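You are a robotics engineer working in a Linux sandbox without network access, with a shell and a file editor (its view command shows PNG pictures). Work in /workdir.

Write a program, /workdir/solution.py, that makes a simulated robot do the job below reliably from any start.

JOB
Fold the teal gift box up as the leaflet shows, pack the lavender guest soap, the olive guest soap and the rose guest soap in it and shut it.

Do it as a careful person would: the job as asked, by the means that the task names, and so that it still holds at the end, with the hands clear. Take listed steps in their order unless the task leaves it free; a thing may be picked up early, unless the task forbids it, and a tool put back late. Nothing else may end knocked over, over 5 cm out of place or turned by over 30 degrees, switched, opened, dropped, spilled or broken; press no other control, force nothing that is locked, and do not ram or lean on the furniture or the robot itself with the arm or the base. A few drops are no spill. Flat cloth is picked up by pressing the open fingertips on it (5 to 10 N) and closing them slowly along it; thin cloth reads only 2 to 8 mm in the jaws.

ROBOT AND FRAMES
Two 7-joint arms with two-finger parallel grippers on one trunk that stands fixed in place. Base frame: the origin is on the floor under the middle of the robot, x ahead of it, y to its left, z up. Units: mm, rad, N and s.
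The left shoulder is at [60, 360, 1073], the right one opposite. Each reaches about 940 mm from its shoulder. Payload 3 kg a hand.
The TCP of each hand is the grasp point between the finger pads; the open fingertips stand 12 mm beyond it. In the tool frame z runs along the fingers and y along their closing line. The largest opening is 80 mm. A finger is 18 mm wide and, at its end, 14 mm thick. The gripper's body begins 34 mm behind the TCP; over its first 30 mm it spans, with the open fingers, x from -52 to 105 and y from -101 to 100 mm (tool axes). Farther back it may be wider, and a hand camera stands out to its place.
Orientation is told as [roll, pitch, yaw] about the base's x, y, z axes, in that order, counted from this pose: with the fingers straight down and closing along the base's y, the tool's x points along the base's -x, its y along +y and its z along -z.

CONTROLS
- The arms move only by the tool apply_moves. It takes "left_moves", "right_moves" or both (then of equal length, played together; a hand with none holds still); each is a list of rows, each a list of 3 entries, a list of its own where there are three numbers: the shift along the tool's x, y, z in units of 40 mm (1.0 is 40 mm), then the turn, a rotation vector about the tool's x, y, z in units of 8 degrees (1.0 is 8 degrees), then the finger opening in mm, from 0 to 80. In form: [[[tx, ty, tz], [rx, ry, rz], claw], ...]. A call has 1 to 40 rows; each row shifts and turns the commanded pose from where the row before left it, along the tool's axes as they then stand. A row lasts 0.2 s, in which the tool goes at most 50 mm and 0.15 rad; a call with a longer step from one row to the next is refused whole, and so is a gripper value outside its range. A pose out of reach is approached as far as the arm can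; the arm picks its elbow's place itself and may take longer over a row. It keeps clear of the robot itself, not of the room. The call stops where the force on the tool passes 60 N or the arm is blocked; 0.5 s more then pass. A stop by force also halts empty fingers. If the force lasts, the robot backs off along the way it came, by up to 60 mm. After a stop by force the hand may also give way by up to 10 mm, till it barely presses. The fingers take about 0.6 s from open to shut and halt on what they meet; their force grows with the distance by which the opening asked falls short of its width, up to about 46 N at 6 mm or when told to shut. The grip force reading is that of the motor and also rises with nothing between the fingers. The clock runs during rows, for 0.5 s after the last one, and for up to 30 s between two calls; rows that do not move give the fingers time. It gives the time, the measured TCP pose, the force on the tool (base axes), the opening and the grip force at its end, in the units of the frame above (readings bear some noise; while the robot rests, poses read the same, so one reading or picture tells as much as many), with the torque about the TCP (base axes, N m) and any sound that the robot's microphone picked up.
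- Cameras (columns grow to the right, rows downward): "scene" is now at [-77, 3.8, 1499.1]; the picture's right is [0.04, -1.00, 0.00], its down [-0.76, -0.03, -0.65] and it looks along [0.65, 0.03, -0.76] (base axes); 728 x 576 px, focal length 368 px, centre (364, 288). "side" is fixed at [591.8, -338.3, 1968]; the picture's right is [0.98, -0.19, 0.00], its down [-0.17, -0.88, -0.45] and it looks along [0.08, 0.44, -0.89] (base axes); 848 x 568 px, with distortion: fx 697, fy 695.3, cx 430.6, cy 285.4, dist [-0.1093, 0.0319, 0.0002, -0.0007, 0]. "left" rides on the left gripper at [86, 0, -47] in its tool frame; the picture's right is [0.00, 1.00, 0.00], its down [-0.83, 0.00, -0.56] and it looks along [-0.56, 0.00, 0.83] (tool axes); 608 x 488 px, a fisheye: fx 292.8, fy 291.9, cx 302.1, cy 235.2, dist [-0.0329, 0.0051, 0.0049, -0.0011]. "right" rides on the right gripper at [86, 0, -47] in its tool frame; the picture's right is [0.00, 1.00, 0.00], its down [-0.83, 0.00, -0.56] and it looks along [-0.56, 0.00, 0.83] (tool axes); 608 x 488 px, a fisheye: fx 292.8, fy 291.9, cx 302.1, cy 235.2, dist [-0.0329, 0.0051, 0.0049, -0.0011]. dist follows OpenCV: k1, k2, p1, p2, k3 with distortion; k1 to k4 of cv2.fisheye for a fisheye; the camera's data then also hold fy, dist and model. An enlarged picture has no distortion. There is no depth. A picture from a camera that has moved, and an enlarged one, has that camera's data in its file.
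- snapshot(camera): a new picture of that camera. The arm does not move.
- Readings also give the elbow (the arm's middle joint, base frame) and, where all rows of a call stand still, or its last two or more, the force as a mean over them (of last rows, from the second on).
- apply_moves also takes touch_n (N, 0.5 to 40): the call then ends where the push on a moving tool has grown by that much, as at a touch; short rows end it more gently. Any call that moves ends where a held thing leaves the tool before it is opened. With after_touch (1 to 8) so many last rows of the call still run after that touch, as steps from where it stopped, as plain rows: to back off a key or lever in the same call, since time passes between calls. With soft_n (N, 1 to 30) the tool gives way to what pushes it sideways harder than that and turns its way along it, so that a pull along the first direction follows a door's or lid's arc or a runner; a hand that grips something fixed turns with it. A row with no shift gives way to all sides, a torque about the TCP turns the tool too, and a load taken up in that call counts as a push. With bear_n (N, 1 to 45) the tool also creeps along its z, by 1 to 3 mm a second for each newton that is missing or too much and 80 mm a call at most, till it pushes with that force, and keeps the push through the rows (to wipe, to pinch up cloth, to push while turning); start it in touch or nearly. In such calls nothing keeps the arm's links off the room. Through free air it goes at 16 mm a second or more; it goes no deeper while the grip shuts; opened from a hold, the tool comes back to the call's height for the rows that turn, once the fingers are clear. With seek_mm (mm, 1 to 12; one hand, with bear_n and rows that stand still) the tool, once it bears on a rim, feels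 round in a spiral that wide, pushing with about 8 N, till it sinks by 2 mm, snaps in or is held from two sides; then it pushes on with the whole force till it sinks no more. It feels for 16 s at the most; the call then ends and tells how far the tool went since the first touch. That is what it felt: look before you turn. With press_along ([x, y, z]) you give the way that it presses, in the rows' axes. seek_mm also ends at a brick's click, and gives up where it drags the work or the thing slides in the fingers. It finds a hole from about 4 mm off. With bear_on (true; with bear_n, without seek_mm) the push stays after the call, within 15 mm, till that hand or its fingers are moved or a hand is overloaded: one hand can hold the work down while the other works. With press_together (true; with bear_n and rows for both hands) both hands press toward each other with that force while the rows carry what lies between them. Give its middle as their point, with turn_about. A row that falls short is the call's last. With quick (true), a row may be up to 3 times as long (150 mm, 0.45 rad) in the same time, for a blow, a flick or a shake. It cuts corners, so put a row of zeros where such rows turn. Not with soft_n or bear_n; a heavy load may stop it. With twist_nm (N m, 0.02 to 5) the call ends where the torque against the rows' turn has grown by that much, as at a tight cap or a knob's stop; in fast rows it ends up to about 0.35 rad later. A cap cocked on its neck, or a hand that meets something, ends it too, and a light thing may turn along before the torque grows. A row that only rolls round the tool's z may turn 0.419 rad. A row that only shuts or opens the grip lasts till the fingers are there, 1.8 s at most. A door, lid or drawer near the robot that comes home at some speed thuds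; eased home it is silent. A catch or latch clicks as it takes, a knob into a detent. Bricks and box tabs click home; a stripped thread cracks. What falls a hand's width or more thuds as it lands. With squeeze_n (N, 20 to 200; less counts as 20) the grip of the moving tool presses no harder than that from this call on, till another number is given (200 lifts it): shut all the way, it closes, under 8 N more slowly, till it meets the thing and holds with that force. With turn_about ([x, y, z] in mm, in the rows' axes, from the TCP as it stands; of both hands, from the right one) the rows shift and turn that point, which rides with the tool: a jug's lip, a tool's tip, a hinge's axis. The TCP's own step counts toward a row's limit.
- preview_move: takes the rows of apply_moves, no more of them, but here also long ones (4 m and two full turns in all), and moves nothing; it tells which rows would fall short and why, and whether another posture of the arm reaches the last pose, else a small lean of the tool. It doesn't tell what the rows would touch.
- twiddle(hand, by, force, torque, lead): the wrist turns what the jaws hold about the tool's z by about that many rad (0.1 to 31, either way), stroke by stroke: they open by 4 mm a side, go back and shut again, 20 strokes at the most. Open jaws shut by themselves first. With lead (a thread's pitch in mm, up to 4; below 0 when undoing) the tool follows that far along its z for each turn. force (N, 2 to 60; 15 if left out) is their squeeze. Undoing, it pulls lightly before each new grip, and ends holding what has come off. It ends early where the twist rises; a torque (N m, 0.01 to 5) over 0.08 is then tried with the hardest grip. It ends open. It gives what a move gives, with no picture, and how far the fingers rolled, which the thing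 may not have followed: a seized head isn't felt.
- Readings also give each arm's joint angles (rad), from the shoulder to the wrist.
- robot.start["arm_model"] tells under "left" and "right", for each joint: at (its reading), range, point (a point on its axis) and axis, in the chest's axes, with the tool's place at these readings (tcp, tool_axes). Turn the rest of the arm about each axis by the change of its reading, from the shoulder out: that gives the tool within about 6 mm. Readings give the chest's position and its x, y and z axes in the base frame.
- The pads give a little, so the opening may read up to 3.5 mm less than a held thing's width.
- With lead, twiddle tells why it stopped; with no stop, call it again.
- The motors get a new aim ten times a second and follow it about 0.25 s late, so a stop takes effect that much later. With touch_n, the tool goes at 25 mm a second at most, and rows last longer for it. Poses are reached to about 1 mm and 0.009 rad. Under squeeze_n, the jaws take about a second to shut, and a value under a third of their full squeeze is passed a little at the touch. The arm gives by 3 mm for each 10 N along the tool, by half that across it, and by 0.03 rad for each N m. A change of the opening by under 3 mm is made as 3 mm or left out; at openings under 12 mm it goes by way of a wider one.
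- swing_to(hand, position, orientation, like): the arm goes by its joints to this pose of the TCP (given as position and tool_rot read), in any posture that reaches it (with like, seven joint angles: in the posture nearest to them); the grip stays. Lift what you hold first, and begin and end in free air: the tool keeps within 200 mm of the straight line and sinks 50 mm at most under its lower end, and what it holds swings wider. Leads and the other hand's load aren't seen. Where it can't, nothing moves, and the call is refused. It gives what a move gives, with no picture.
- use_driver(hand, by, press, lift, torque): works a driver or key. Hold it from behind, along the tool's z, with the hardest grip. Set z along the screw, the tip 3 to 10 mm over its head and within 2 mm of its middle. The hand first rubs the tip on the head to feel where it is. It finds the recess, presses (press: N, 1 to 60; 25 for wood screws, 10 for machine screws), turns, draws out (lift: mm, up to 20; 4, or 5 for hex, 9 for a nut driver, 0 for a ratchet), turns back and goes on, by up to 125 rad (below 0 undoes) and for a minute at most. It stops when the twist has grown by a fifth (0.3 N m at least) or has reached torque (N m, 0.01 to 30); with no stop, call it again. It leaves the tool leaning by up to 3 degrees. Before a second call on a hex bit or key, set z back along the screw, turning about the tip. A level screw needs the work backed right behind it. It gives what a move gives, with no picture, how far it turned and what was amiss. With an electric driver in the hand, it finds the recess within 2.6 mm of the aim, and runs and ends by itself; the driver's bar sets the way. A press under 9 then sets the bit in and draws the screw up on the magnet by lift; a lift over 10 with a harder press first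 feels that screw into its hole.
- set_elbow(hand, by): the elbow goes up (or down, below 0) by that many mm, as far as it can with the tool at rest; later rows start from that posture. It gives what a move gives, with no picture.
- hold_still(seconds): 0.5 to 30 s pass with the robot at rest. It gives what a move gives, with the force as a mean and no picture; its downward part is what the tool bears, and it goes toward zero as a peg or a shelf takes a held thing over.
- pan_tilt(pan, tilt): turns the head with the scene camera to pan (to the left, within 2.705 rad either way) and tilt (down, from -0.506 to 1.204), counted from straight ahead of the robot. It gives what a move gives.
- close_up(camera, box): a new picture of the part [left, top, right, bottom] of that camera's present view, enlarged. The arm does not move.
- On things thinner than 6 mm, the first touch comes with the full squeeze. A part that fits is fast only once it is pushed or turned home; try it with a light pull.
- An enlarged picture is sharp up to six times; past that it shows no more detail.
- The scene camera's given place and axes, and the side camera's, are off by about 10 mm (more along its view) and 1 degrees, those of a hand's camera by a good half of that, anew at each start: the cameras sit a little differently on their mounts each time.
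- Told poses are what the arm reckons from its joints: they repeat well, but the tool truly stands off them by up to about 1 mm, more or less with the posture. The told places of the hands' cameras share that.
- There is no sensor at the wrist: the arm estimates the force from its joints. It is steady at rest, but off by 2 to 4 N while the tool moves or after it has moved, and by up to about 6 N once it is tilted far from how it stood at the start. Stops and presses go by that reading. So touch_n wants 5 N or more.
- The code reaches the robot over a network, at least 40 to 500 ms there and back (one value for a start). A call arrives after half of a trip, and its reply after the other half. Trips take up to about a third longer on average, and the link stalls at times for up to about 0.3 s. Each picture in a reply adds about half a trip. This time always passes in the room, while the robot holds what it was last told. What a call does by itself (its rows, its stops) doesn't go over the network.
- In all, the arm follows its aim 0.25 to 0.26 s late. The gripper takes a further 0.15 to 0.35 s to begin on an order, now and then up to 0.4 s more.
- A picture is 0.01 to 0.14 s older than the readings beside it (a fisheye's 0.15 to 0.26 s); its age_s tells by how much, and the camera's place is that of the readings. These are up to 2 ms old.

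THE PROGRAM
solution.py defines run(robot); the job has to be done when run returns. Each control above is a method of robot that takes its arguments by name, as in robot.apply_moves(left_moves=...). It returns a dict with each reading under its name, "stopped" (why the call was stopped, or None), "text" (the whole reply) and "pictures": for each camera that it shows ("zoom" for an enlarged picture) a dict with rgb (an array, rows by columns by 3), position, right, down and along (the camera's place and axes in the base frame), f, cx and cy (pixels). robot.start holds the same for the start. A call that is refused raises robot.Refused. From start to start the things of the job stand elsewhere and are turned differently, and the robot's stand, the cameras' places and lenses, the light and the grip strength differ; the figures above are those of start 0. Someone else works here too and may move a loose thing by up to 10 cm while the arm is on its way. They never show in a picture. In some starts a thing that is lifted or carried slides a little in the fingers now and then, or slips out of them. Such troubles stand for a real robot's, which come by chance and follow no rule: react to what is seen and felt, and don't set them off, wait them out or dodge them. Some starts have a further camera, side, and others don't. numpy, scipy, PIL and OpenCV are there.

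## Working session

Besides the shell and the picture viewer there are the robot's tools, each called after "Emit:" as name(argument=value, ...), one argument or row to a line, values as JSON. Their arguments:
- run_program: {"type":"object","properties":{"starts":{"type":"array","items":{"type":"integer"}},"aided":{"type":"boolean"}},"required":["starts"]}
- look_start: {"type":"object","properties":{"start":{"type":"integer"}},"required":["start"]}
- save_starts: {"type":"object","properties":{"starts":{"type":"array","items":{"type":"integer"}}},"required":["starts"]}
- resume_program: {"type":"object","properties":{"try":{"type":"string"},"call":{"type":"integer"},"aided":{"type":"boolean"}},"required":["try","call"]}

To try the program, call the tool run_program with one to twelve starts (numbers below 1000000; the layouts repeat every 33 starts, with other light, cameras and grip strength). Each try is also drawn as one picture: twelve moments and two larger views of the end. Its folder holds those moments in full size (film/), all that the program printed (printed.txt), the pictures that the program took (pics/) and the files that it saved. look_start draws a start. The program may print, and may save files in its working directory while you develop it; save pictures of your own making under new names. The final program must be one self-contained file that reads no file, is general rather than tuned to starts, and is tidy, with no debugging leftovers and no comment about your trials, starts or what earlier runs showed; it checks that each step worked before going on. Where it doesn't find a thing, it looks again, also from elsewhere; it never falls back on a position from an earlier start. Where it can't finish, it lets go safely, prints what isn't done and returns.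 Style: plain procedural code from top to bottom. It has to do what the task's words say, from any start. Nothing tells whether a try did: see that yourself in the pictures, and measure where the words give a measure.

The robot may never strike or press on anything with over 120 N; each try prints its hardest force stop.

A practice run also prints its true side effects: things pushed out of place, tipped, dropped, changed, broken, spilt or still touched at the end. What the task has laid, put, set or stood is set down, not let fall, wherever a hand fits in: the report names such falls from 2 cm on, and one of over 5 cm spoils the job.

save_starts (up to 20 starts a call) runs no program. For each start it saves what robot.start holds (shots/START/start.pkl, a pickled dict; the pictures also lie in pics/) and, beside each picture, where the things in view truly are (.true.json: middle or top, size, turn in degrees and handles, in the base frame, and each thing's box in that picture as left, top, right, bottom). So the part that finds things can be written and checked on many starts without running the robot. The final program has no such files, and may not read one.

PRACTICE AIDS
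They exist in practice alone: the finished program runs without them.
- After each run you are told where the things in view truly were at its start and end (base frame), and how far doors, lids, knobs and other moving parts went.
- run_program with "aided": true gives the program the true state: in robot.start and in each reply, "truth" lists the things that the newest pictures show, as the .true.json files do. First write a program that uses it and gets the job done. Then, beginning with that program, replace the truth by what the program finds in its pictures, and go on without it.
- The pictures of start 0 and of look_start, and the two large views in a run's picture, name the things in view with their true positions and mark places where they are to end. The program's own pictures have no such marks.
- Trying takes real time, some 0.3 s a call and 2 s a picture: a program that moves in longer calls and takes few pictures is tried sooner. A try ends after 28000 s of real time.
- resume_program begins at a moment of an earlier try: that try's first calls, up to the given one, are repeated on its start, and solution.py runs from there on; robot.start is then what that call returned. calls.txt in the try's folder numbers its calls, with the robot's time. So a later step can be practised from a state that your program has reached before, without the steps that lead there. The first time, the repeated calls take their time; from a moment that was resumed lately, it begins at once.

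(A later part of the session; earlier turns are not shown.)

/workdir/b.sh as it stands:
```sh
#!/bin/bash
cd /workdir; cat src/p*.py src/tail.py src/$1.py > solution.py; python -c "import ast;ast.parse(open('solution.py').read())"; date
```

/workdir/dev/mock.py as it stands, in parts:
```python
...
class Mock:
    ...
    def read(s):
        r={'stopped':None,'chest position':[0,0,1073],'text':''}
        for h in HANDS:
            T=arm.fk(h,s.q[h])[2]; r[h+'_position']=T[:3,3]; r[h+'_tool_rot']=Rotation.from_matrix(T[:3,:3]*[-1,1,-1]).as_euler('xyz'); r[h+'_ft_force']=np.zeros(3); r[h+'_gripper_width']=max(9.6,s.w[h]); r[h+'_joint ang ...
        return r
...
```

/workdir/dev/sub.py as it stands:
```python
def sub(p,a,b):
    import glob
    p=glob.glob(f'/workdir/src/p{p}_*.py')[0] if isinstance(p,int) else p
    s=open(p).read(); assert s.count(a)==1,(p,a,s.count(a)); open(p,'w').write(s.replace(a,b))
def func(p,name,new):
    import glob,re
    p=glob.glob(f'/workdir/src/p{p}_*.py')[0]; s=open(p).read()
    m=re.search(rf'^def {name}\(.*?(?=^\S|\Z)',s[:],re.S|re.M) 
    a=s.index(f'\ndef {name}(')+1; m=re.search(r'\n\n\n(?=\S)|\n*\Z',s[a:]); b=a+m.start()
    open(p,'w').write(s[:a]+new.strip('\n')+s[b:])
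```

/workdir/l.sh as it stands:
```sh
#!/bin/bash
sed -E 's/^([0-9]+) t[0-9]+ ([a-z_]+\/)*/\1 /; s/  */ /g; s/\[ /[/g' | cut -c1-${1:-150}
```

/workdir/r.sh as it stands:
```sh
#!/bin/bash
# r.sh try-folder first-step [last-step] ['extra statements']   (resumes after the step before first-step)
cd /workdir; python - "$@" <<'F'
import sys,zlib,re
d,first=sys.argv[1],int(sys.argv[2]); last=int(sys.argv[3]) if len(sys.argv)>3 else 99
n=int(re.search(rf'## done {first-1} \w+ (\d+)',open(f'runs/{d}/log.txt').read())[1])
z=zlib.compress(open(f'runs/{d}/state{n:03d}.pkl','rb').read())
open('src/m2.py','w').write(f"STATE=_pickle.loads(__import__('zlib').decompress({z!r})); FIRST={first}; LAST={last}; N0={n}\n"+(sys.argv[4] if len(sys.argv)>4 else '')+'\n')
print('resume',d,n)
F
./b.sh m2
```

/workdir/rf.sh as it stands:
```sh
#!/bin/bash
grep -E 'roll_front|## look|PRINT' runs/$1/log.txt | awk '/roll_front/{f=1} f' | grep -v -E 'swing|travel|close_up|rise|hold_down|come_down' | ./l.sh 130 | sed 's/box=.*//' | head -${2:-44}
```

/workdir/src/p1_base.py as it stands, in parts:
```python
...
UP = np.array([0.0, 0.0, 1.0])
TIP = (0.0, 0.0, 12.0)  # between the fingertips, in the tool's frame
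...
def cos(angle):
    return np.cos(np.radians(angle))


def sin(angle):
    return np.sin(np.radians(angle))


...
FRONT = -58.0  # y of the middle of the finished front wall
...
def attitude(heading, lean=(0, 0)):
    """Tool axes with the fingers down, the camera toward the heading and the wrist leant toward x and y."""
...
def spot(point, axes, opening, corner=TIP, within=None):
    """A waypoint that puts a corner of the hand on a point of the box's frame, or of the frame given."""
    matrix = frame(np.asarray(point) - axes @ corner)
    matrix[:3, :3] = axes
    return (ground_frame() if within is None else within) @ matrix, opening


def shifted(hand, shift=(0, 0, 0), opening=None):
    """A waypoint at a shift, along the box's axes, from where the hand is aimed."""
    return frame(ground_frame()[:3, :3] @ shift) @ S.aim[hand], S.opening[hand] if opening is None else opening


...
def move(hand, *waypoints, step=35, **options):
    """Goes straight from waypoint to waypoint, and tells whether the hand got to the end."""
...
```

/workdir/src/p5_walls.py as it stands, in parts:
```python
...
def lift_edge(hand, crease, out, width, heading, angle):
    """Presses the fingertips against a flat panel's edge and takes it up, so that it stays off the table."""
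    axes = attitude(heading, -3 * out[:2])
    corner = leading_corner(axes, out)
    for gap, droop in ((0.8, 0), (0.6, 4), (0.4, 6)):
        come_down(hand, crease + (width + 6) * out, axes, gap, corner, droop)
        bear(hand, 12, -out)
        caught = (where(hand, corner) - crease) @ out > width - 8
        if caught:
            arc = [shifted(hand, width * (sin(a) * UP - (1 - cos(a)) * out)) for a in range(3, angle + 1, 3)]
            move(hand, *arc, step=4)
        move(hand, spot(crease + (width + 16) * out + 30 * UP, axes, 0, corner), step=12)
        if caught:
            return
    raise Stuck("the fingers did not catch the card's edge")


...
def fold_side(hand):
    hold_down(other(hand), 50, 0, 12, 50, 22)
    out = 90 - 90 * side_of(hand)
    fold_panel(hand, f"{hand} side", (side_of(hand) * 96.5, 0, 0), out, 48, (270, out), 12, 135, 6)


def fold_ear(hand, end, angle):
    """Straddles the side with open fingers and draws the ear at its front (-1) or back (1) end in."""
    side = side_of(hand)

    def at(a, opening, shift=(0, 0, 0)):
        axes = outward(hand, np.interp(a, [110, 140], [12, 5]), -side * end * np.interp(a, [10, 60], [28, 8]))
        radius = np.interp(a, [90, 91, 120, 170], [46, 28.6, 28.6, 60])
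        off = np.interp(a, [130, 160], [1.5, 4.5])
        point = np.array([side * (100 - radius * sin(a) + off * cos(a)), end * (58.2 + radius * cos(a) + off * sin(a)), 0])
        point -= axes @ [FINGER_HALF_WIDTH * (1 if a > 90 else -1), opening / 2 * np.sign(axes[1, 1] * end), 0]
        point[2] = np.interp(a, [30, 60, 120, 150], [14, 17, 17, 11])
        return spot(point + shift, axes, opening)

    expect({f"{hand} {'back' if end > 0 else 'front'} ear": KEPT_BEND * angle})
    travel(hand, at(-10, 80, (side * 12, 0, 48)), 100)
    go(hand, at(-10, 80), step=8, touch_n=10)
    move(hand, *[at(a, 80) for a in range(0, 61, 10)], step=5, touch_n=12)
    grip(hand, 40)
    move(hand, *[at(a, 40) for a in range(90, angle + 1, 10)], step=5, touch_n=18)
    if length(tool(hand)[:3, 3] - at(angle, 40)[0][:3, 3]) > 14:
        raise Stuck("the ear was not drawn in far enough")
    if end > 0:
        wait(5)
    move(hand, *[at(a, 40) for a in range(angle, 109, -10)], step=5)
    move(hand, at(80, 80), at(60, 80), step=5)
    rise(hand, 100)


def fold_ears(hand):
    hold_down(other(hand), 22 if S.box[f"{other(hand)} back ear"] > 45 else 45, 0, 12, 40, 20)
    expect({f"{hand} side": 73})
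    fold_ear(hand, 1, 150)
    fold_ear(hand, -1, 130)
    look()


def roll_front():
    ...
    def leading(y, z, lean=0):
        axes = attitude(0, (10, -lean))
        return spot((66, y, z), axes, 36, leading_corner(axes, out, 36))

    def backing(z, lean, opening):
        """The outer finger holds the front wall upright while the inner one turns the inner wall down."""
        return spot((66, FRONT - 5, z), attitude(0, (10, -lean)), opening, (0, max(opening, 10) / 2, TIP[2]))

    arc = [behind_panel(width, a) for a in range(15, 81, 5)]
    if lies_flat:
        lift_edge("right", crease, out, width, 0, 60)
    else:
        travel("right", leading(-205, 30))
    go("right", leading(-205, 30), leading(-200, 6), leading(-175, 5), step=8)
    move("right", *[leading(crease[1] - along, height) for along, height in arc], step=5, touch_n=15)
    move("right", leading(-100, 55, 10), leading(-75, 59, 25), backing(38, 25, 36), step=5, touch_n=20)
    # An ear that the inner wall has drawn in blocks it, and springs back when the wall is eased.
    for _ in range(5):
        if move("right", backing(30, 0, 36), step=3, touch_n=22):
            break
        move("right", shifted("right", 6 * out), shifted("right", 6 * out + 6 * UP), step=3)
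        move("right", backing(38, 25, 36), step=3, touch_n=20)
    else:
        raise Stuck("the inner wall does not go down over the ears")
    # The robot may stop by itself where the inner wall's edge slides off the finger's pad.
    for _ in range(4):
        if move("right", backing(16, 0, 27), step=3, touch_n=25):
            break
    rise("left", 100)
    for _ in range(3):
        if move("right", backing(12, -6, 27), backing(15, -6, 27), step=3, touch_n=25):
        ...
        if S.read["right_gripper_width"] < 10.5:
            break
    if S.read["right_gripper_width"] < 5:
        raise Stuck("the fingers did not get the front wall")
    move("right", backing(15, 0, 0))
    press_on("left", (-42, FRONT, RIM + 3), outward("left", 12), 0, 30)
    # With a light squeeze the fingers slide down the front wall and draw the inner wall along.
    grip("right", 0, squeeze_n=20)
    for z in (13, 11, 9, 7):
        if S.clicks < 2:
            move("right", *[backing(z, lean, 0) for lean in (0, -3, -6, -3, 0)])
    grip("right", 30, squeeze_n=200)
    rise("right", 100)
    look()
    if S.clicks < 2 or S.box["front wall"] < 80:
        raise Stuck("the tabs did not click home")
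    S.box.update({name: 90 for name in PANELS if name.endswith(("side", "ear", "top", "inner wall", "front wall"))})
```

Emit:
resume_program(
  try="049_start2",
  call=235,
  aided=true,
)

```text
start 2: the program ran to its end; ended at 610 s after 61 calls; force stops 0; side effects: none; picture: runs/051_start2/film.png
truly, at the start (base frame, mm): teal gift box middle [520.0, 352.0, 737.0], turned 23.0 degrees; lavender guest soap middle [825.0, 20.0, 756.0], turned 83.0 degrees; teal gift box inside top [519.0, 354.0, 738.0], turned 23.0 degrees; olive guest soap middle [755.0, 32.0, 756.0], turned 80.0 degrees; rose guest soap middle [684.0, 44.0, 756.0], turned 77.0 degrees; teal gift box back wall middle [486.0, 431.0, 737.0], turned to -0.0 degrees (shut 90.0, open 0.0); teal gift box lid middle [454.0, 505.0, 737.0], turned to -0.0 degrees (shut 90.0, open 0.0); teal gift box right back ear middle [597.0, 478.0, 737.0], turned to 0.0 degrees (shut 90.0, open 0.0); teal gift box right side middle [631.0, 399.0, 737.0], turned to 0.0 degrees (shut 90.0, open 0.0); teal gift box left back ear middle [375.0, 383.0, 737.0], turned to 0.0 degrees (shut 90.0, open 0.0); teal gift box left side middle [409.0, 305.0, 737.0], turned to 0.0 degrees (shut 90.0, open 0.0); hand towel middle [694.0, -288.0, 1168.0], its own corners [[577.0, -320.0, 1040.0], [810.0, -271.0, 1042.0], [803.0, -249.0, 1050.0], [577.0, -309.0, 1051.0]], 6% lying open; teal gift box front wall middle [553.0, 273.0, 737.0], turned to -0.0 degrees (shut 90.0, open 0.0); teal gift box right lid wing middle [554.0, 550.0, 737.0], turned to 0.0 degrees (shut 90.0, open 0.0); teal gift box left lid wing middle [352.0, 464.0, 737.0], turned to 0.0 degrees (shut 90.0, open 0.0); teal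 gift box wall top middle [564.0, 248.0, 737.0], turned to -0.0 degrees (shut 90.0, open 0.0)
truly, at the end (base frame, mm): teal gift box middle [485.0, 270.0, 737.0], turned -79.0 degrees; lavender guest soap middle [825.0, 20.0, 756.0], turned 83.0 degrees; teal gift box inside top [486.0, 271.0, 738.0], turned -79.0 degrees; olive guest soap middle [755.0, 32.0, 756.0], turned 80.0 degrees; rose guest soap middle [684.0, 44.0, 756.0], turned 77.0 degrees; teal gift box left side middle [465.0, 365.0, 761.0], turned to 89.0 degrees (shut 90.0, open 0.0); teal gift box left front ear middle [414.0, 325.0, 761.0], turned to 89.6 degrees (shut 90.0, open 0.0); hand towel middle [694.0, -288.0, 1168.0], its own corners [[577.0, -320.0, 1040.0], [810.0, -271.0, 1042.0], [803.0, -249.0, 1050.0], [577.0, -309.0, 1051.0]], 6% lying open; teal gift box wall top middle [427.0, 259.0, 785.0], turned to 84.3 degrees (shut 90.0, open 0.0); teal gift box left back ear middle [529.0, 351.0, 761.0], turned to 87.7 degrees (shut 90.0, open 0.0); teal gift box inner wall middle [431.0, 259.0, 762.0], turned to 94.8 degrees (shut 90.0, open 0.0); teal gift box front wall middle [424.0, 258.0, 761.0], turned to 89.4 degrees (shut 90.0, open 0.0); teal gift box right front ear middle [441.0, 192.0, 761.0], turned to 89.6 degrees (shut 90.0, open 0.0); teal gift box left lid wing middle [629.0, 411.0, 737.0], turned to 0.2 degrees (shut 90.0, open 0.0); teal gift box back wall middle [569.0, 287.0, 737.0], turned to -0.3 degrees (shut 90.0, open 0.0)
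truly, parts that move: teal gift box back wall turns from 90 (shut) to 0 (open) degrees: -0 at the start, -0.6 to 0.2 on the way, -0.3 at the end; teal gift box lid turns from 90 (shut) to 0 (open) degrees: -0 at the start, -0 to 0.2 on the way, 0.2 at the end; teal gift box right back ear turns from 90 (shut) to 0 (open) degrees: 0 at the start, 0 to 88.5 on the way, 88.3 at the end; teal gift box right side turns from 90 (shut) to 0 (open) degrees: 0 at the start, 0 to 89 on the way, 89 at the end; teal gift box left back ear turns from 90 (shut) to 0 (open) degrees: 0 at the start, 0 to 87.9 on the way, 87.7 at the end; teal gift box left side turns from 90 (shut) to 0 (open) degrees: 0 at the start, 0 to 89 on the way, 89 at the end; teal gift box front wall turns from 90 (shut) to 0 (open) degrees: -0 at the start, -0 to 90.8 on the way, 89.4 at the end; teal gift box right lid wing turns from 90 (shut) to 0 (open) degrees: 0 at the start, 0 to 0.2 on the way, 0.2 at the end
The box is folded, packed and shut.
```

```bash
cd /workdir; ./rf.sh 051_start2
```

```text
248 bear R [53.6 -161.4 1.9] F [0 -2 3] g0.0 RFE=90 WT=-2 IW=-3 
249 lift_edge R [53. -193.8 29.7] F [-1 0 0] g0.0 RFE=70
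254 bear R [53.5 -173.1 -4.7] F [3 -16 0] g0.0 RFE=78
255 lift_edge R [53.2 -141. 46.7] F [3 -6 5] g0.0 RFE=70 WT=18 IW=54 
256 lift_edge R [52.5 -186.7 32.6] F [0 0 -1] g0.0 WT=6 IW=24
257 roll_front R [65.6 -206.9 5.9] F [-1 0 0] g36.0
258 roll_front R [65.8 -151.9 48.3] F [0 -4 3] g35.5 FW=5 WT=17 IW=59
259 roll_front R [65.9 -45.8 47.5] F [-1 -5 2] g35.9 LS=80 RS=80 RFE=92 FW=91 WT=14 IW=83
260 roll_front R [65.1 -44.3 49.4] F [-1 -1 3] g36.0 touch IW=87
261 roll_front R [65.4 -51.1 54.6] F [0 -1 2] g36.0 RFE=88 FW=83 IW=84
262 roll_front R [65.6 -46.1 46.4] F [-1 -2 3] g36.2 FW=87 IW=88
263 roll_front R [64.5 -44. 46.1] F [-2 -2 4] g36.0 touch RFE=91 FW=90 IW=95
264 roll_front R [64.6 -50.6 51.9] F [-1 -1 3] g36.0 RFE=88 FW=82 IW=92
265 roll_front R [65.6 -47. 45.8] F [-4 -2 2] g36.2 FW=85
266 roll_front R [65. -43.5 42.6] F [0 -1 3] g36.0 touch LS=82 RS=82 RFE=90 FW=89 IW=104
267 roll_front R [65.4 -48.1 48.5] F [0 3 2] g36.6 FW=86 IW=98
268 roll_front R [65.9 -48.3 45.1] F [-2 -2 3] g36.2 RFE=88 FW=83 IW=95
269 roll_front R [65.1 -45.1 36.1] F [-1 -4 13] g35.5 LS=84 RS=84 RFE=91 FW=91 WT=18 IW=111
270 roll_front R [64.9 -45.3 30.1] F [1 0 27] g27.9 WT=26 IW=115
271 roll_front R [65.4 -47.3 17.8] F [-2 3 0] g27.0 STOP:nd): the held thing left the tool; the commanded pose is now the measured
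272 roll_front R [65.4 -49.1 17. ] F [-3 3 2] g27.0 IW=117
275 roll_front R [65.9 -52. 12.5] F [-2 0 3] g27.0 WT=36 IW=122 
276 roll_front R [66.5 -57.6 15. ] F [-1 0 -1] g8.8 RS=88 FW=91 WT=57 
277 roll_front R [66. -58.1 15.4] F [-1 0 0] g8.8 LS=88 
280 touch_down L [-42.7 -56.9 57.1] F [0 0 2] g0.0 touch 
281 bear L [-42. -56.8 55.7] F [-1 1 29] g0.0 WT=59 IW=120 
282 grip R [66.8 -58.7 11.3] F [0 -1 -7] g9.0
283 roll_front R [66.7 -57.9 10. ] F [-1 1 -2] g9.2 WT=66 IW=114
284 roll_front R [66.6 -58.1 9.7] F [1 2 -5] g9.4 WT=71 IW=109
285 roll_front R [66.8 -58. 9.4] F [0 2 -2] g9.4 WT=76 IW=104
286 roll_front R [66.7 -57.9 9. ] F [3 -1 3] g9.4 HEARD click, click WT=80 IW=100
287 grip R [66.8 -57.8 9. ] F [-1 0 -1] g30.4 WT=82 IW=97
## look 0.91/0.91 296 t610 [485. 270. -79.] err [-0.4 0. -0.3 0.3] LS=76/89 RS=73/89 LFE=76/90 RFE=75/90 FW=91/89 WT=90/84 IW=90/9
## done 7 roll_front 296 t610
## PRINT The box is folded, packed and shut.
```

```bash
cd /workdir && python - <<'F'
exec(open('dev/sub.py').read())
sub(5,'for z in (13, 11, 9, 7):','for z in (12, 9, 6, 5, 5, 5, 5):')
sub(5,'''            arc = [shifted(hand, width * (sin(a) * UP - (1 - cos(a)) * out)) for a in range(3, angle + 1, 3)]
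            move(hand, *arc, step=4)
''','''            # The arc widens a little, so that the pressure eases and the card does not buckle.
            arc = [(width + a / 40) * (sin(a) * UP + cos(a) * out) - width * out for a in range(3, angle + 1, 3)]
            move(hand, *[shifted(hand, shift) for shift in arc], step=4)
''')
F
./r.sh 049_start2 7 7 '_b=bear
def bear(h,f,along=-UP,**k): _b(h,17 if f==12 else f,along,**k)'
```

```text
resume 049_start2 235
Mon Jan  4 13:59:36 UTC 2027
```

Emit:
resume_program(
  try="049_start2",
  call=235,
  aided=true,
)

```text
start 2: the program ran to its end; ended at 684 s after 98 calls; force stops 0; side effects: none; picture: runs/052_start2/film.png
truly, at the start (base frame, mm): teal gift box middle [520.0, 352.0, 737.0], turned 23.0 degrees; lavender guest soap middle [825.0, 20.0, 756.0], turned 83.0 degrees; teal gift box inside top [519.0, 354.0, 738.0], turned 23.0 degrees; olive guest soap middle [755.0, 32.0, 756.0], turned 80.0 degrees; rose guest soap middle [684.0, 44.0, 756.0], turned 77.0 degrees; teal gift box back wall middle [486.0, 431.0, 737.0], turned to -0.0 degrees (shut 90.0, open 0.0); teal gift box lid middle [454.0, 505.0, 737.0], turned to -0.0 degrees (shut 90.0, open 0.0); teal gift box right back ear middle [597.0, 478.0, 737.0], turned to 0.0 degrees (shut 90.0, open 0.0); teal gift box right side middle [631.0, 399.0, 737.0], turned to 0.0 degrees (shut 90.0, open 0.0); teal gift box left back ear middle [375.0, 383.0, 737.0], turned to 0.0 degrees (shut 90.0, open 0.0); teal gift box left side middle [409.0, 305.0, 737.0], turned to 0.0 degrees (shut 90.0, open 0.0); hand towel middle [694.0, -288.0, 1168.0], its own corners [[577.0, -320.0, 1040.0], [810.0, -271.0, 1042.0], [803.0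, -249.0, 1050.0], [577.0, -309.0, 1051.0]], 6% lying open; teal gift box front wall middle [553.0, 273.0, 737.0], turned to -0.0 degrees (shut 90.0, open 0.0); teal gift box right lid wing middle [554.0, 550.0, 737.0], turned to 0.0 degrees (shut 90.0, open 0.0); teal gift box left lid wing middle [352.0, 464.0, 737.0], turned to 0.0 degrees (shut 90.0, open 0.0); teal gift box wall top middle [564.0, 248.0, 737.0], turned to -0.0 degrees (shut 90.0, open 0.0)
truly, at the end (base frame, mm): teal gift box middle [488.0, 273.0, 737.0], turned -78.0 degrees; lavender guest soap middle [825.0, 20.0, 756.0], turned 83.0 degrees; teal gift box inside top [490.0, 273.0, 738.0], turned -78.0 degrees; olive guest soap middle [755.0, 32.0, 756.0], turned 80.0 degrees; rose guest soap middle [684.0, 44.0, 756.0], turned 77.0 degrees; teal gift box left side middle [468.0, 367.0, 761.0], turned to 89.2 degrees (shut 90.0, open 0.0); teal gift box left front ear middle [417.0, 327.0, 761.0], turned to 89.6 degrees (shut 90.0, open 0.0); hand towel middle [694.0, -288.0, 1168.0], its own corners [[577.0, -320.0, 1040.0], [810.0, -271.0, 1042.0], [803.0, -249.0, 1050.0], [577.0, -309.0, 1051.0]], 6% lying open; teal gift box wall top middle [431.0, 260.0, 785.0], turned to 89.3 degrees (shut 90.0, open 0.0); teal gift box left back ear middle [532.0, 353.0, 761.0], turned to 87.6 degrees (shut 90.0, open 0.0); teal gift box front wall middle [428.0, 260.0, 761.0], turned to 89.4 degrees (shut 90.0, open 0.0); teal gift box inner wall middle [435.0, 261.0, 761.0], turned to 89.8 degrees (shut 90.0, open 0.0); teal gift box right front ear middle [445.0, 194.0, 761.0], turned to 89.6 degrees (shut 90.0, open 0.0); teal gift box left lid wing middle [631.0, 415.0, 737.0], turned to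 0.1 degrees (shut 90.0, open 0.0); teal gift box back wall middle [572.0, 290.0, 737.0], turned to -0.1 degrees (shut 90.0, open 0.0)
truly, parts that move: teal gift box back wall turns from 90 (shut) to 0 (open) degrees: -0 at the start, -0.5 to 0.1 on the way, -0.1 at the end; teal gift box lid turns from 90 (shut) to 0 (open) degrees: -0 at the start, -0 to 0.1 on the way, 0.1 at the end; teal gift box right back ear turns from 90 (shut) to 0 (open) degrees: 0 at the start, 0 to 88.5 on the way, 88.1 at the end; teal gift box right side turns from 90 (shut) to 0 (open) degrees: 0 at the start, 0 to 90.1 on the way, 89.2 at the end; teal gift box left back ear turns from 90 (shut) to 0 (open) degrees: 0 at the start, 0 to 87.9 on the way, 87.6 at the end; teal gift box left side turns from 90 (shut) to 0 (open) degrees: 0 at the start, 0 to 90.5 on the way, 89.2 at the end; teal gift box front wall turns from 90 (shut) to 0 (open) degrees: -0 at the start, -0 to 97.3 on the way, 89.4 at the end; teal gift box right lid wing turns from 90 (shut) to 0 (open) degrees: 0 at the start, 0 to 0.2 on the way, 0.2 at the end
roll_front: the inner wall does not go down over the ears
The box is folded, packed and shut.
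```

```bash
cd /workdir; ./rf.sh 052_start2
```

```text
248 bear R [52. -169.5 0.8] F [0 -1 2] g0.0 RFE=82 WT=-2 IW=-3 
249 lift_edge R [53.4 -192. 31.2] F [-1 -1 -1] g0.0 RFE=70
254 bear R [53. -173.4 -4. ] F [4 -15 -1] g0.0 RFE=78
255 lift_edge R [52.6 -142.9 48.4] F [4 -6 2] g0.0 RFE=70 WT=47 IW=18 
256 lift_edge R [52.8 -187.1 31.8] F [0 0 0] g0.0 WT=20 IW=6
257 roll_front R [65.5 -206.5 5.1] F [-1 -1 1] g36.0
258 roll_front R [65.4 -152.4 49.8] F [1 -5 4] g35.4 WT=60 IW=17
259 roll_front R [65.1 -56.7 57.5] F [-1 -3 3] g36.0 touch LS=77 RS=75 RFE=97 FW=71 WT=75 IW=10
260 roll_front R [64.3 -49.1 55.9] F [0 -5 6] g35.7 touch LS=84 RS=83 RFE=100 FW=77 WT=80
261 roll_front R [64.8 -55.7 59.2] F [0 -2 0] g35.9 RFE=89 FW=70
262 roll_front R [65.1 -49.4 59.5] F [1 -4 4] g36.0 touch LS=82 RFE=87 FW=76 WT=73
263 roll_front R [64.2 -46.8 56.6] F [-1 -3 3] g36.0 touch LS=86 RS=86 WT=82 IW=12
264 roll_front R [64.4 -53.5 61.4] F [0 -3 1] g35.9 LS=84 RS=84 FW=70
265 roll_front R [65. -49.1 60.3] F [1 -4 3] g36.0 touch LS=82 RS=82 FW=72 WT=76 IW=10
266 roll_front R [64.6 -46.6 56.8] F [0 -2 4] g36.0 touch LS=86 RS=86 WT=85 IW=12
267 roll_front R [64.6 -52.9 60.5] F [-2 -2 0] g35.9 LS=84 RS=84 FW=66
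268 roll_front R [65.2 -49.1 60.6] F [2 -4 3] g36.0 touch LS=82 RS=82 FW=69 WT=79 IW=10
269 roll_front R [65. -48.1 56.5] F [-1 -1 4] g36.0 touch LS=87 RS=87 WT=88 IW=12
270 roll_front R [64.9 -54.2 61.1] F [-1 -2 1] g35.9 LS=84 RS=84 RFE=85 FW=63 WT=86
271 roll_front R [65.5 -49.3 60.5] F [0 -3 4] g36.4 touch FW=67 WT=82
272 roll_front R [65.1 -46.6 54.5] F [0 -2 5] g36.0 touch LS=89 RS=89 RFE=88 WT=93
273 roll_front R [65.3 -52.6 59. ] F [-1 0 1] g35.9 LS=86 RS=86 RFE=86 FW=61 WT=91
274 roll_front R [66. -49.3 58.9] F [2 -4 5] g36.0 touch LS=84 RS=84 FW=64 WT=86
## PRINT roll_front: the inner wall does not go down over the ears
## look 0.87/0.96 287 t598 [488. 272. -78.] err [-0.4 -0.7 -0.3 0.3] FW=43/41 WT=-2/52 IW=88/6
296 roll_front R [65.3 -206.3 5.4] F [0 -1 -1] g35.5
297 roll_front R [65.9 -151.6 47.3] F [-1 0 0] g35.5 LS=75 RFE=70
298 roll_front R [65.9 -61.8 47.5] F [1 -7 4] g35.2 touch LS=73 RS=75 RFE=124 FW=97 WT=60 IW=4
299 roll_front R [64.8 -59.8 50.1] F [1 -5 5] g35.4 touch RFE=126 
300 roll_front R [65.7 -65.7 54.7] F [0 -3 1] g35.4 RFE=109 FW=88 IW=6
301 roll_front R [65.5 -55.4 50.5] F [1 -7 3] g35.4 touch LS=76 RS=77 RFE=119 FW=95
302 roll_front R [64.4 -54.1 53.6] F [-1 -5 4] g35.4 touch LS=78
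303 roll_front R [65.2 -60.7 58.2] F [-1 -2 0] g35.4 RFE=102 FW=85 WT=64
304 roll_front R [65.4 -49.7 50.4] F [4 -15 10] g34.5 LS=81 RS=81 RFE=116 FW=94 IW=8
305 roll_front R [64.4 -49.9 53.2] F [-1 -4 5] g35.4 touch LS=83 RFE=111 FW=92 WT=67
306 roll_front R [65.4 -55.8 57.3] F [0 -2 1] g35.5 RFE=97 FW=84
307 roll_front R [65.2 -47. 49.9] F [1 -8 8] g35.4 RS=84 RFE=107 FW=92 IW=12
308 roll_front R [63.5 -47.2 52.4] F [-2 -3 4] g35.5 touch LS=85 RFE=103 WT=69
309 roll_front R [64.5 -52.7 56. ] F [-2 -2 1] g35.5 RFE=92 FW=84 WT=71
310 roll_front R [64.7 -46.9 48.3] F [-4 -2 4] g35.7 RS=86 RFE=98 FW=88 WT=75
311 roll_front R [65.3 -44. 34.5] F [-1 -3 9] g35.2 LS=90 RS=90 RFE=90 FW=91 WT=98 IW=27
312 roll_front R [66.5 -47.5 19.5] F [-1 1 6] g27.5 IW=54
315 roll_front R [66.6 -47.8 14.4] F [1 -1 3] g27.9 IW=60
316 roll_front R [66.1 -59.7 15.5] F [-1 0 0] g9.2 RS=88 WT=70 IW=110 
```

```bash
cd /workdir && awk '/## done 4/{f=1} /## done 5/{f=0} f' runs/049_start2/log.txt | grep -E 'fold_ear[ /]' | ./l.sh 100; cp -r src src_bak_052; python - <<'F'
exec(open('dev/sub.py').read())
sub(5,'12, 135, 6)','12, 155, 6)')
sub(5,'(side * 12, 0, 48)','(side * 4, 0, 48)')
sub(5,'side": 73}','side": 85}')
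F
./r.sh 049_start2 3 7 '_fs=fold_side
def fold_side(h):
    if h=="left": look()
    _fs(h)'
```

```text
177 travel L [-184.7 -27. 227.3] F [-1 1 1] g79.7
178 swing swing left [-1.6 0.7 1.3 2.5 -0.9 0.7 -0.4]
179 travel L [-110.4 64.4 61.1] F [0 1 0] g79.7
180 fold_ear L [-99.1 64. 14.9] F [0 1 0] g79.7
181 fold_ear L [-63.5 41.2 17.7] F [0 1 -2] g79.7 LBE=61
182 grip L [-63.4 41.7 18.1] F [1 2 0] g40.0 LS=77 LBE=89
183 fold_ear L [-62.2 -0.3 10.1] F [1 1 -1] g39.8 LS=79 LBE=151
184 wait
185 fold_ear L [-61.4 31.5 17.2] F [-1 1 -2] g39.8 LS=73 LBE=110
186 fold_ear L [-63.6 41.9 16.4] F [-1 0 -1] g79.7 LBE=88
187 rise L [-64.2 41.7 100.6] F [-1 1 -1] g79.7
188 travel L [-109.8 -64.5 61.2] F [-1 1 -1] g79.7
189 fold_ear L [-98.4 -63.3 14.8] F [0 1 0] g79.7
190 fold_ear L [-63.4 -41.4 17.6] F [-1 -1 0] g79.9 LS=79 LFE=60
191 grip L [-63.3 -42.3 17.9] F [0 -1 0] g40.1 LFE=86
192 fold_ear L [-61.5 -18. 15. ] F [0 -1 0] g40.0 LFE=132
193 fold_ear L [-60.7 -31.5 17.4] F [1 1 0] g40.0 LS=74 LFE=108
194 fold_ear L [-64.2 -41.4 15.8] F [0 2 0] g80.1 LS=76 LFE=68
195 rise L [-64.6 -41.2 100.3] F [0 1 -2] g80.1
resume 049_start2 123
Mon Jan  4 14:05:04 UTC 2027
```

Emit:
resume_program(
  try="049_start2",
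  call=123,
  aided=true,
)

```text
start 2: the program ran to its end; ended at 593 s after 162 calls; force stops 0; side effects: none; picture: runs/053_start2/film.png
truly, at the start (base frame, mm): teal gift box middle [520.0, 352.0, 737.0], turned 23.0 degrees; lavender guest soap middle [825.0, 20.0, 756.0], turned 83.0 degrees; teal gift box inside top [519.0, 354.0, 738.0], turned 23.0 degrees; olive guest soap middle [755.0, 32.0, 756.0], turned 80.0 degrees; rose guest soap middle [684.0, 44.0, 756.0], turned 77.0 degrees; teal gift box back wall middle [486.0, 431.0, 737.0], turned to -0.0 degrees (shut 90.0, open 0.0); teal gift box lid middle [454.0, 505.0, 737.0], turned to -0.0 degrees (shut 90.0, open 0.0); teal gift box right back ear middle [597.0, 478.0, 737.0], turned to 0.0 degrees (shut 90.0, open 0.0); teal gift box right side middle [631.0, 399.0, 737.0], turned to 0.0 degrees (shut 90.0, open 0.0); teal gift box left back ear middle [375.0, 383.0, 737.0], turned to 0.0 degrees (shut 90.0, open 0.0); teal gift box left side middle [409.0, 305.0, 737.0], turned to 0.0 degrees (shut 90.0, open 0.0); hand towel middle [694.0, -288.0, 1168.0], its own corners [[577.0, -320.0, 1040.0], [810.0, -271.0, 1042.0], [803.0, -249.0, 1050.0], [577.0, -309.0, 1051.0]], 6% lying open; teal gift box front wall middle [553.0, 273.0, 737.0], turned to -0.0 degrees (shut 90.0, open 0.0); teal gift box right lid wing middle [554.0, 550.0, 737.0], turned to 0.0 degrees (shut 90.0, open 0.0); teal gift box left lid wing middle [352.0, 464.0, 737.0], turned to 0.0 degrees (shut 90.0, open 0.0); teal gift box wall top middle [564.0, 248.0, 737.0], turned to -0.0 degrees (shut 90.0, open 0.0)
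truly, at the end (base frame, mm): teal gift box middle [486.0, 272.0, 737.0], turned -78.0 degrees; lavender guest soap middle [825.0, 20.0, 756.0], turned 83.0 degrees; teal gift box inside top [487.0, 272.0, 738.0], turned -78.0 degrees; olive guest soap middle [755.0, 32.0, 756.0], turned 80.0 degrees; rose guest soap middle [684.0, 44.0, 756.0], turned 77.0 degrees; teal gift box left side middle [466.0, 367.0, 761.0], turned to 89.2 degrees (shut 90.0, open 0.0); teal gift box left front ear middle [415.0, 326.0, 761.0], turned to 89.6 degrees (shut 90.0, open 0.0); hand towel middle [694.0, -288.0, 1168.0], its own corners [[577.0, -320.0, 1040.0], [810.0, -271.0, 1042.0], [803.0, -249.0, 1050.0], [577.0, -309.0, 1051.0]], 6% lying open; teal gift box wall top middle [428.0, 260.0, 785.0], turned to 90.3 degrees (shut 90.0, open 0.0); teal gift box left back ear middle [530.0, 352.0, 761.0], turned to 87.2 degrees (shut 90.0, open 0.0); teal gift box front wall middle [425.0, 259.0, 761.0], turned to 89.4 degrees (shut 90.0, open 0.0); teal gift box inner wall middle [432.0, 261.0, 761.0], turned to 88.8 degrees (shut 90.0, open 0.0); teal gift box right front ear middle [442.0, 194.0, 761.0], turned to 89.6 degrees (shut 90.0, open 0.0); teal gift box left lid wing middle [629.0, 414.0, 737.0], turned to 0.0 degrees (shut 90.0, open 0.0); teal gift box back wall middle [570.0, 289.0, 737.0], turned to -0.1 degrees (shut 90.0, open 0.0); teal gift box right back ear middle [557.0, 216.0, 761.0], turned to 88.6 degrees (shut 90.0, open 0.0)
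truly, parts that move: teal gift box back wall turns from 90 (shut) to 0 (open) degrees: -0 at the start, -0.5 to -0 on the way, -0.1 at the end; teal gift box lid turns from 90 (shut) to 0 (open) degrees: -0 at the start, -0 to 0.1 on the way, 0.1 at the end; teal gift box right back ear turns from 90 (shut) to 0 (open) degrees: 0 at the start, -5.5 to 152 on the way, 88.6 at the end; teal gift box right side turns from 90 (shut) to 0 (open) degrees: 0 at the start, 0 to 137.1 on the way, 89.2 at the end; teal gift box left back ear turns from 90 (shut) to 0 (open) degrees: 0 at the start, -6.3 to 149.8 on the way, 87.2 at the end; teal gift box left side turns from 90 (shut) to 0 (open) degrees: 0 at the start, 0 to 137.7 on the way, 89.2 at the end; teal gift box front wall turns from 90 (shut) to 0 (open) degrees: -0 at the start, -0 to 91.7 on the way, 89.4 at the end; teal gift box right lid wing turns from 90 (shut) to 0 (open) degrees: 0 at the start, 0 to 0.1 on the way, 0.1 at the end
The box is folded, packed and shut.
```

```bash
cd /workdir; grep -E 'fold_panel |fold_ear |fold_panel/rise|PRINT' runs/053_start2/log.txt | grep -E '=|touch|STOP|PRINT' | ./l.sh 100| head -40; ./rf.sh 053_start2
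```

```text
143 fold_panel L [-79.1 0.6 26.3] F [-6 2 1] g0.0 touch LS=138 LFE=-6 LBE=-6 box=(485,271,737,-78,0)
145 rise L [-77.9 0.4 99.6] F [0 -1 -2] g0.0 LS=80 LFE=-1 LBE=-1
168 fold_panel R [79.2 0.7 26.1] F [4 -1 3] g0.0 touch RS=137 RFE=-5 RBE=-5
170 rise R [77.6 0.8 99. ] F [0 0 0] g0.0 RS=79 RFE=-1 RBE=-1
188 fold_ear L [-63.9 41.6 17.2] F [-2 2 -1] g79.7 LBE=60
190 fold_ear L [-61.6 -0. 10.5] F [-1 1 -1] g39.8 LBE=150
192 fold_ear L [-61.5 31.8 17.1] F [0 1 0] g39.8 LS=73 LBE=110
193 fold_ear L [-64. 41.5 16.7] F [0 0 -2] g79.7 LBE=88
197 fold_ear L [-64.1 -41.7 16.7] F [-1 1 0] g79.9 LS=79 LFE=59
199 fold_ear L [-61.1 -17.1 14.7] F [0 0 -1] g40.0 LS=81 LFE=132
200 fold_ear L [-61.4 -32. 17.7] F [-1 0 -2] g40.0 LS=74 LFE=107
201 fold_ear L [-63.9 -41.8 16.2] F [0 1 0] g80.1 LS=76 LFE=67
220 fold_ear R [64.5 41.8 16.8] F [-1 1 0] g80.1 RBE=59
222 fold_ear R [63.7 1.2 11.6] F [3 3 2] g40.0 RS=78 RBE=152
224 fold_ear R [59.7 30.2 16.7] F [-1 -1 0] g40.1 RS=74 RBE=114
225 fold_ear R [63.1 41.8 16. ] F [-2 -1 1] g80.1 RBE=89
229 fold_ear R [63.5 -41.2 16.4] F [1 -1 -1] g80.1 RS=78 RFE=59
231 fold_ear R [61.3 -17.7 14.9] F [-1 -1 1] g40.1 RS=78 RFE=132
232 fold_ear R [61.3 -31.8 17. ] F [-1 -1 1] g40.0 RS=73 RFE=108
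233 fold_ear R [64.3 -42.1 17.7] F [0 0 0] g80.1 RFE=67
## PRINT The box is folded, packed and shut.
253 bear R [53.5 -177.3 1.1] F [0 -11 -1] g0.0 RFE=76
254 lift_edge R [52.9 -148.5 51.8] F [2 -7 2] g0.0 RFE=67 FW=2 WT=47 IW=15
255 lift_edge R [52.8 -188.6 31.8] F [0 -1 0] g0.0 FW=0 WT=20 IW=0
256 roll_front R [64.8 -206. 5.1] F [-1 0 1] g36.0
257 roll_front R [66.3 -151.9 48.9] F [-2 -4 2] g35.5 FW=7 WT=60 IW=12
258 roll_front R [66.1 -46.5 47.9] F [-1 -5 2] g35.9 LS=84 RS=84 RFE=125 FW=91 WT=79 IW=5
259 roll_front R [65.4 -45.7 51.6] F [1 -4 4] g35.9 touch RFE=114 WT=77
260 roll_front R [65.3 -52. 56. ] F [0 -2 0] g35.9 RFE=96 FW=86 WT=75
261 roll_front R [65.4 -45.7 48. ] F [-2 -2 4] g36.2 LS=87 RS=87 RFE=103 FW=90 WT=78
262 roll_front R [66.4 -44.9 31.4] F [-1 -2 8] g35.7 LS=90 RS=90 RFE=90 WT=99 IW=29
263 roll_front R [67.4 -47.6 16.7] F [-4 0 0] g27.4 STOP:nd): the held thing left the tool; the commanded pose is now the measured
264 roll_front R [67.4 -47.8 16.7] F [0 2 2] g27.4
267 roll_front R [64.1 -51.2 14.2] F [1 -1 6] g27.9 IW=58
268 roll_front R [64.4 -59.3 15.4] F [-1 0 -1] g9.2 RS=88 WT=69 IW=111 
269 roll_front R [66.3 -58.8 15.1] F [-1 0 -1] g9.2 LS=88 
272 touch_down L [-42.3 -57.4 55.3] F [0 1 0] g0.0 touch
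273 bear L [-42. -57. 54.4] F [-2 -2 28] g0.0 WT=71 IW=109
274 grip R [66.5 -58.3 14.4] F [-1 2 -3] g9.4 WT=75 IW=105
275 roll_front R [66.2 -57.9 13.4] F [2 -1 2] g9.4 HEARD click, click WT=84 IW=96
276 grip R [66.3 -57.9 13.5] F [-1 0 -1] g30.4 WT=89 IW=90
## look 0.91/0.92 285 t593 [485. 272. -78.] err [-0.6 -0.2 -0.3 -0.4] LS=77/89 RS=74/89 LFE=76/90 RFE=75/90 FW=91/89 WT=90/90 IW=9
## done 7 roll_front 285 t593
## PRINT The box is folded, packed and shut.
```

```bash
cd /workdir && cp src_bak_052/p5_walls.py src/ && python - <<'F'
exec(open('dev/sub.py').read())
sub(5,'''leading(-100, 55, 10), leading(-75, 59, 25), backing(38, 25, 36), step=5, touch_n=20)''','''leading(-100, 56, 15), leading(-75, 65, 35), backing(39, 35, 36), step=5, touch_n=25)''')
sub(5,'''        move("right", shifted("right", 6 * out), shifted("right", 6 * out + 6 * UP), step=3)
        move("right", backing(38, 25, 36), step=3, touch_n=20)
''','''        move("right", backing(41, 38, 36, 4), backing(39, 35, 36), step=3)
''')
sub(5,'''    def backing(z, lean, opening):''','''    def backing(z, lean, opening, slack=0):''')
sub(5,'''spot((66, FRONT - 5, z), attitude(0, (10, -lean)), opening, (0, max(opening, 10) / 2, TIP[2]))''','''spot((66, FRONT - 5 - slack, z), attitude(0, (10, -lean)), opening, (0, max(opening, 10) / 2, TIP[2]))''')
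F
./r.sh 049_start2 7 7
```

```text
resume 049_start2 235
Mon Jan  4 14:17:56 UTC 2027
```

Emit:
resume_program(
  try="049_start2",
  call=235,
  aided=true,
)

```text
start 2: the program ran to its end; ended at 586 s after 46 calls; force stops 0; side effects: none; picture: runs/054_start2/film.png
truly, at the start (base frame, mm): teal gift box middle [520.0, 352.0, 737.0], turned 23.0 degrees; lavender guest soap middle [825.0, 20.0, 756.0], turned 83.0 degrees; teal gift box inside top [519.0, 354.0, 738.0], turned 23.0 degrees; olive guest soap middle [755.0, 32.0, 756.0], turned 80.0 degrees; rose guest soap middle [684.0, 44.0, 756.0], turned 77.0 degrees; teal gift box back wall middle [486.0, 431.0, 737.0], turned to -0.0 degrees (shut 90.0, open 0.0); teal gift box lid middle [454.0, 505.0, 737.0], turned to -0.0 degrees (shut 90.0, open 0.0); teal gift box right back ear middle [597.0, 478.0, 737.0], turned to 0.0 degrees (shut 90.0, open 0.0); teal gift box right side middle [631.0, 399.0, 737.0], turned to 0.0 degrees (shut 90.0, open 0.0); teal gift box left back ear middle [375.0, 383.0, 737.0], turned to 0.0 degrees (shut 90.0, open 0.0); teal gift box left side middle [409.0, 305.0, 737.0], turned to 0.0 degrees (shut 90.0, open 0.0); hand towel middle [694.0, -288.0, 1168.0], its own corners [[577.0, -320.0, 1040.0], [810.0, -271.0, 1042.0], [803.0, -249.0, 1050.0], [577.0, -309.0, 1051.0]], 6% lying open; teal gift box front wall middle [553.0, 273.0, 737.0], turned to -0.0 degrees (shut 90.0, open 0.0); teal gift box right lid wing middle [554.0, 550.0, 737.0], turned to 0.0 degrees (shut 90.0, open 0.0); teal gift box left lid wing middle [352.0, 464.0, 737.0], turned to 0.0 degrees (shut 90.0, open 0.0); teal gift box wall top middle [564.0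, 248.0, 737.0], turned to -0.0 degrees (shut 90.0, open 0.0)
truly, at the end (base frame, mm): teal gift box middle [484.0, 270.0, 737.0], turned -78.0 degrees; lavender guest soap middle [825.0, 20.0, 756.0], turned 83.0 degrees; teal gift box inside top [486.0, 271.0, 738.0], turned -78.0 degrees; olive guest soap middle [755.0, 32.0, 756.0], turned 80.0 degrees; rose guest soap middle [684.0, 44.0, 756.0], turned 77.0 degrees; teal gift box left side middle [464.0, 365.0, 761.0], turned to 89.3 degrees (shut 90.0, open 0.0); teal gift box left front ear middle [413.0, 324.0, 761.0], turned to 89.6 degrees (shut 90.0, open 0.0); hand towel middle [694.0, -288.0, 1168.0], its own corners [[577.0, -320.0, 1040.0], [810.0, -271.0, 1042.0], [803.0, -249.0, 1050.0], [577.0, -309.0, 1051.0]], 6% lying open; teal gift box wall top middle [427.0, 258.0, 785.0], turned to 90.8 degrees (shut 90.0, open 0.0); teal gift box left back ear middle [527.0, 351.0, 761.0], turned to 87.6 degrees (shut 90.0, open 0.0); teal gift box front wall middle [423.0, 257.0, 761.0], turned to 89.4 degrees (shut 90.0, open 0.0); teal gift box inner wall middle [430.0, 259.0, 761.0], turned to 88.4 degrees (shut 90.0, open 0.0); teal gift box right front ear middle [441.0, 192.0, 761.0], turned to 89.6 degrees (shut 90.0, open 0.0); teal gift box left lid wing middle [626.0, 413.0, 737.0], turned to 0.0 degrees (shut 90.0, open 0.0); teal gift box back wall middle [568.0, 289.0, 737.0], turned to -0.2 degrees (shut 90.0, open 0.0); teal gift box right back ear middle [556.0, 215.0, 761.0], turned to 88.1 degrees (shut 90.0, open 0.0)
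truly, parts that move: teal gift box back wall turns from 90 (shut) to 0 (open) degrees: -0 at the start, -0.5 to -0 on the way, -0.2 at the end; teal gift box lid turns from 90 (shut) to 0 (open) degrees: -0 at the start, -0 to 0.1 on the way, 0.1 at the end; teal gift box right back ear turns from 90 (shut) to 0 (open) degrees: 0 at the start, 0 to 88.5 on the way, 88.1 at the end; teal gift box right side turns from 90 (shut) to 0 (open) degrees: 0 at the start, 0 to 90.5 on the way, 89.3 at the end; teal gift box left back ear turns from 90 (shut) to 0 (open) degrees: 0 at the start, 0 to 87.9 on the way, 87.6 at the end; teal gift box left side turns from 90 (shut) to 0 (open) degrees: 0 at the start, 0 to 90.5 on the way, 89.3 at the end; teal gift box front wall turns from 90 (shut) to 0 (open) degrees: -0 at the start, -0 to 93.2 on the way, 89.4 at the end; teal gift box right lid wing turns from 90 (shut) to 0 (open) degrees: 0 at the start, 0 to 0.2 on the way, 0.2 at the end
The box is folded, packed and shut.
```

```bash
cd /workdir; ./rf.sh 054_start2
```

```text
248 bear R [53.3 -175.3 0.2] F [0 -11 1] g0.0 RFE=77
249 lift_edge R [53.1 -145.3 51.8] F [-1 -6 2] g0.0 RFE=70 WT=49 IW=17 
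250 lift_edge R [52.9 -188.2 32. ] F [-1 0 0] g0.0 WT=21 IW=3
251 roll_front R [64.6 -206.8 5.3] F [0 -2 -2] g36.0
252 roll_front R [66. -151.5 48.4] F [0 -4 1] g35.5 FW=9 WT=57 IW=15
253 roll_front R [65.5 -48.8 49.9] F [-3 -6 2] g35.9 LS=78 RS=76 RFE=118 FW=89 WT=67 IW=8
254 roll_front R [64.4 -45.5 52.6] F [-2 -5 3] g35.9 touch LS=81 RS=80 FW=93
255 roll_front R [66. -47.6 50.4] F [-2 -5 4] g36.4 RFE=109 FW=89
256 roll_front R [65.9 -45.2 45.1] F [0 -2 3] g36.2 touch LS=88 RS=88 RFE=91 FW=87 WT=82 IW=20
257 roll_front R [65.9 -49.4 51. ] F [-1 -5 5] g36.6 LS=83 RS=83 RFE=93 FW=85 WT=63 IW=17
258 roll_front R [65.2 -44.7 31.7] F [-1 -2 7] g35.9 LS=90 RS=90 FW=91 WT=98 IW=30
259 roll_front R [65.9 -47. 21.2] F [-3 2 2] g27.5 STOP:nd): the held thing left the tool; the commanded pose is now the measured 
260 roll_front R [66.3 -48.9 18.1] F [-2 1 6] g27.0 IW=55
263 roll_front R [66.3 -50. 14.3] F [-1 -3 6] g28.1 IW=58
264 roll_front R [65.7 -58.2 15.3] F [-1 -2 1] g9.2 RS=88 WT=69 IW=111 
265 roll_front R [66.2 -59.1 15.4] F [-1 -1 1] g9.2 LS=88 
268 touch_down L [-43.5 -56.9 55.4] F [0 0 1] g0.0 touch
269 bear L [-43.3 -57.1 54.6] F [-4 -2 30] g0.0
270 grip R [66.3 -58.8 14.8] F [-1 0 -1] g9.4 WT=75 IW=105
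271 roll_front R [66.4 -58.6 14.1] F [0 -2 4] g9.4 HEARD click, click WT=84 IW=97
272 grip R [66.4 -58.5 14.1] F [-1 -1 0] g30.4 WT=89 IW=90
## look 0.92/0.92 281 t586 [484. 270. -78.] err [-0. 0.1 -0.3 0. ] LS=76/89 RS=73/89 LFE=76/90 RFE=75/90 FW=91/89 WT=90/91 IW=90/8
## done 7 roll_front 281 t586
## PRINT The box is folded, packed and shut.
```

```bash
cd /workdir && python - <<'F'
exec(open('dev/sub.py').read())
sub(5,'''    for _ in range(5):
        if move("right", backing(30, 0, 36), step=3, touch_n=22):''','''    for force in (22, 25, 28, 31, 34, 34):
        if move("right", backing(30, 0, 36), step=3, touch_n=force):''')
sub(5,'backing(39, 35, 36), step=3)','backing(39, 35, 36), step=3, touch_n=30)')
F
./b.sh m1
```

```text
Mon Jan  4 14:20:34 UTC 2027
```

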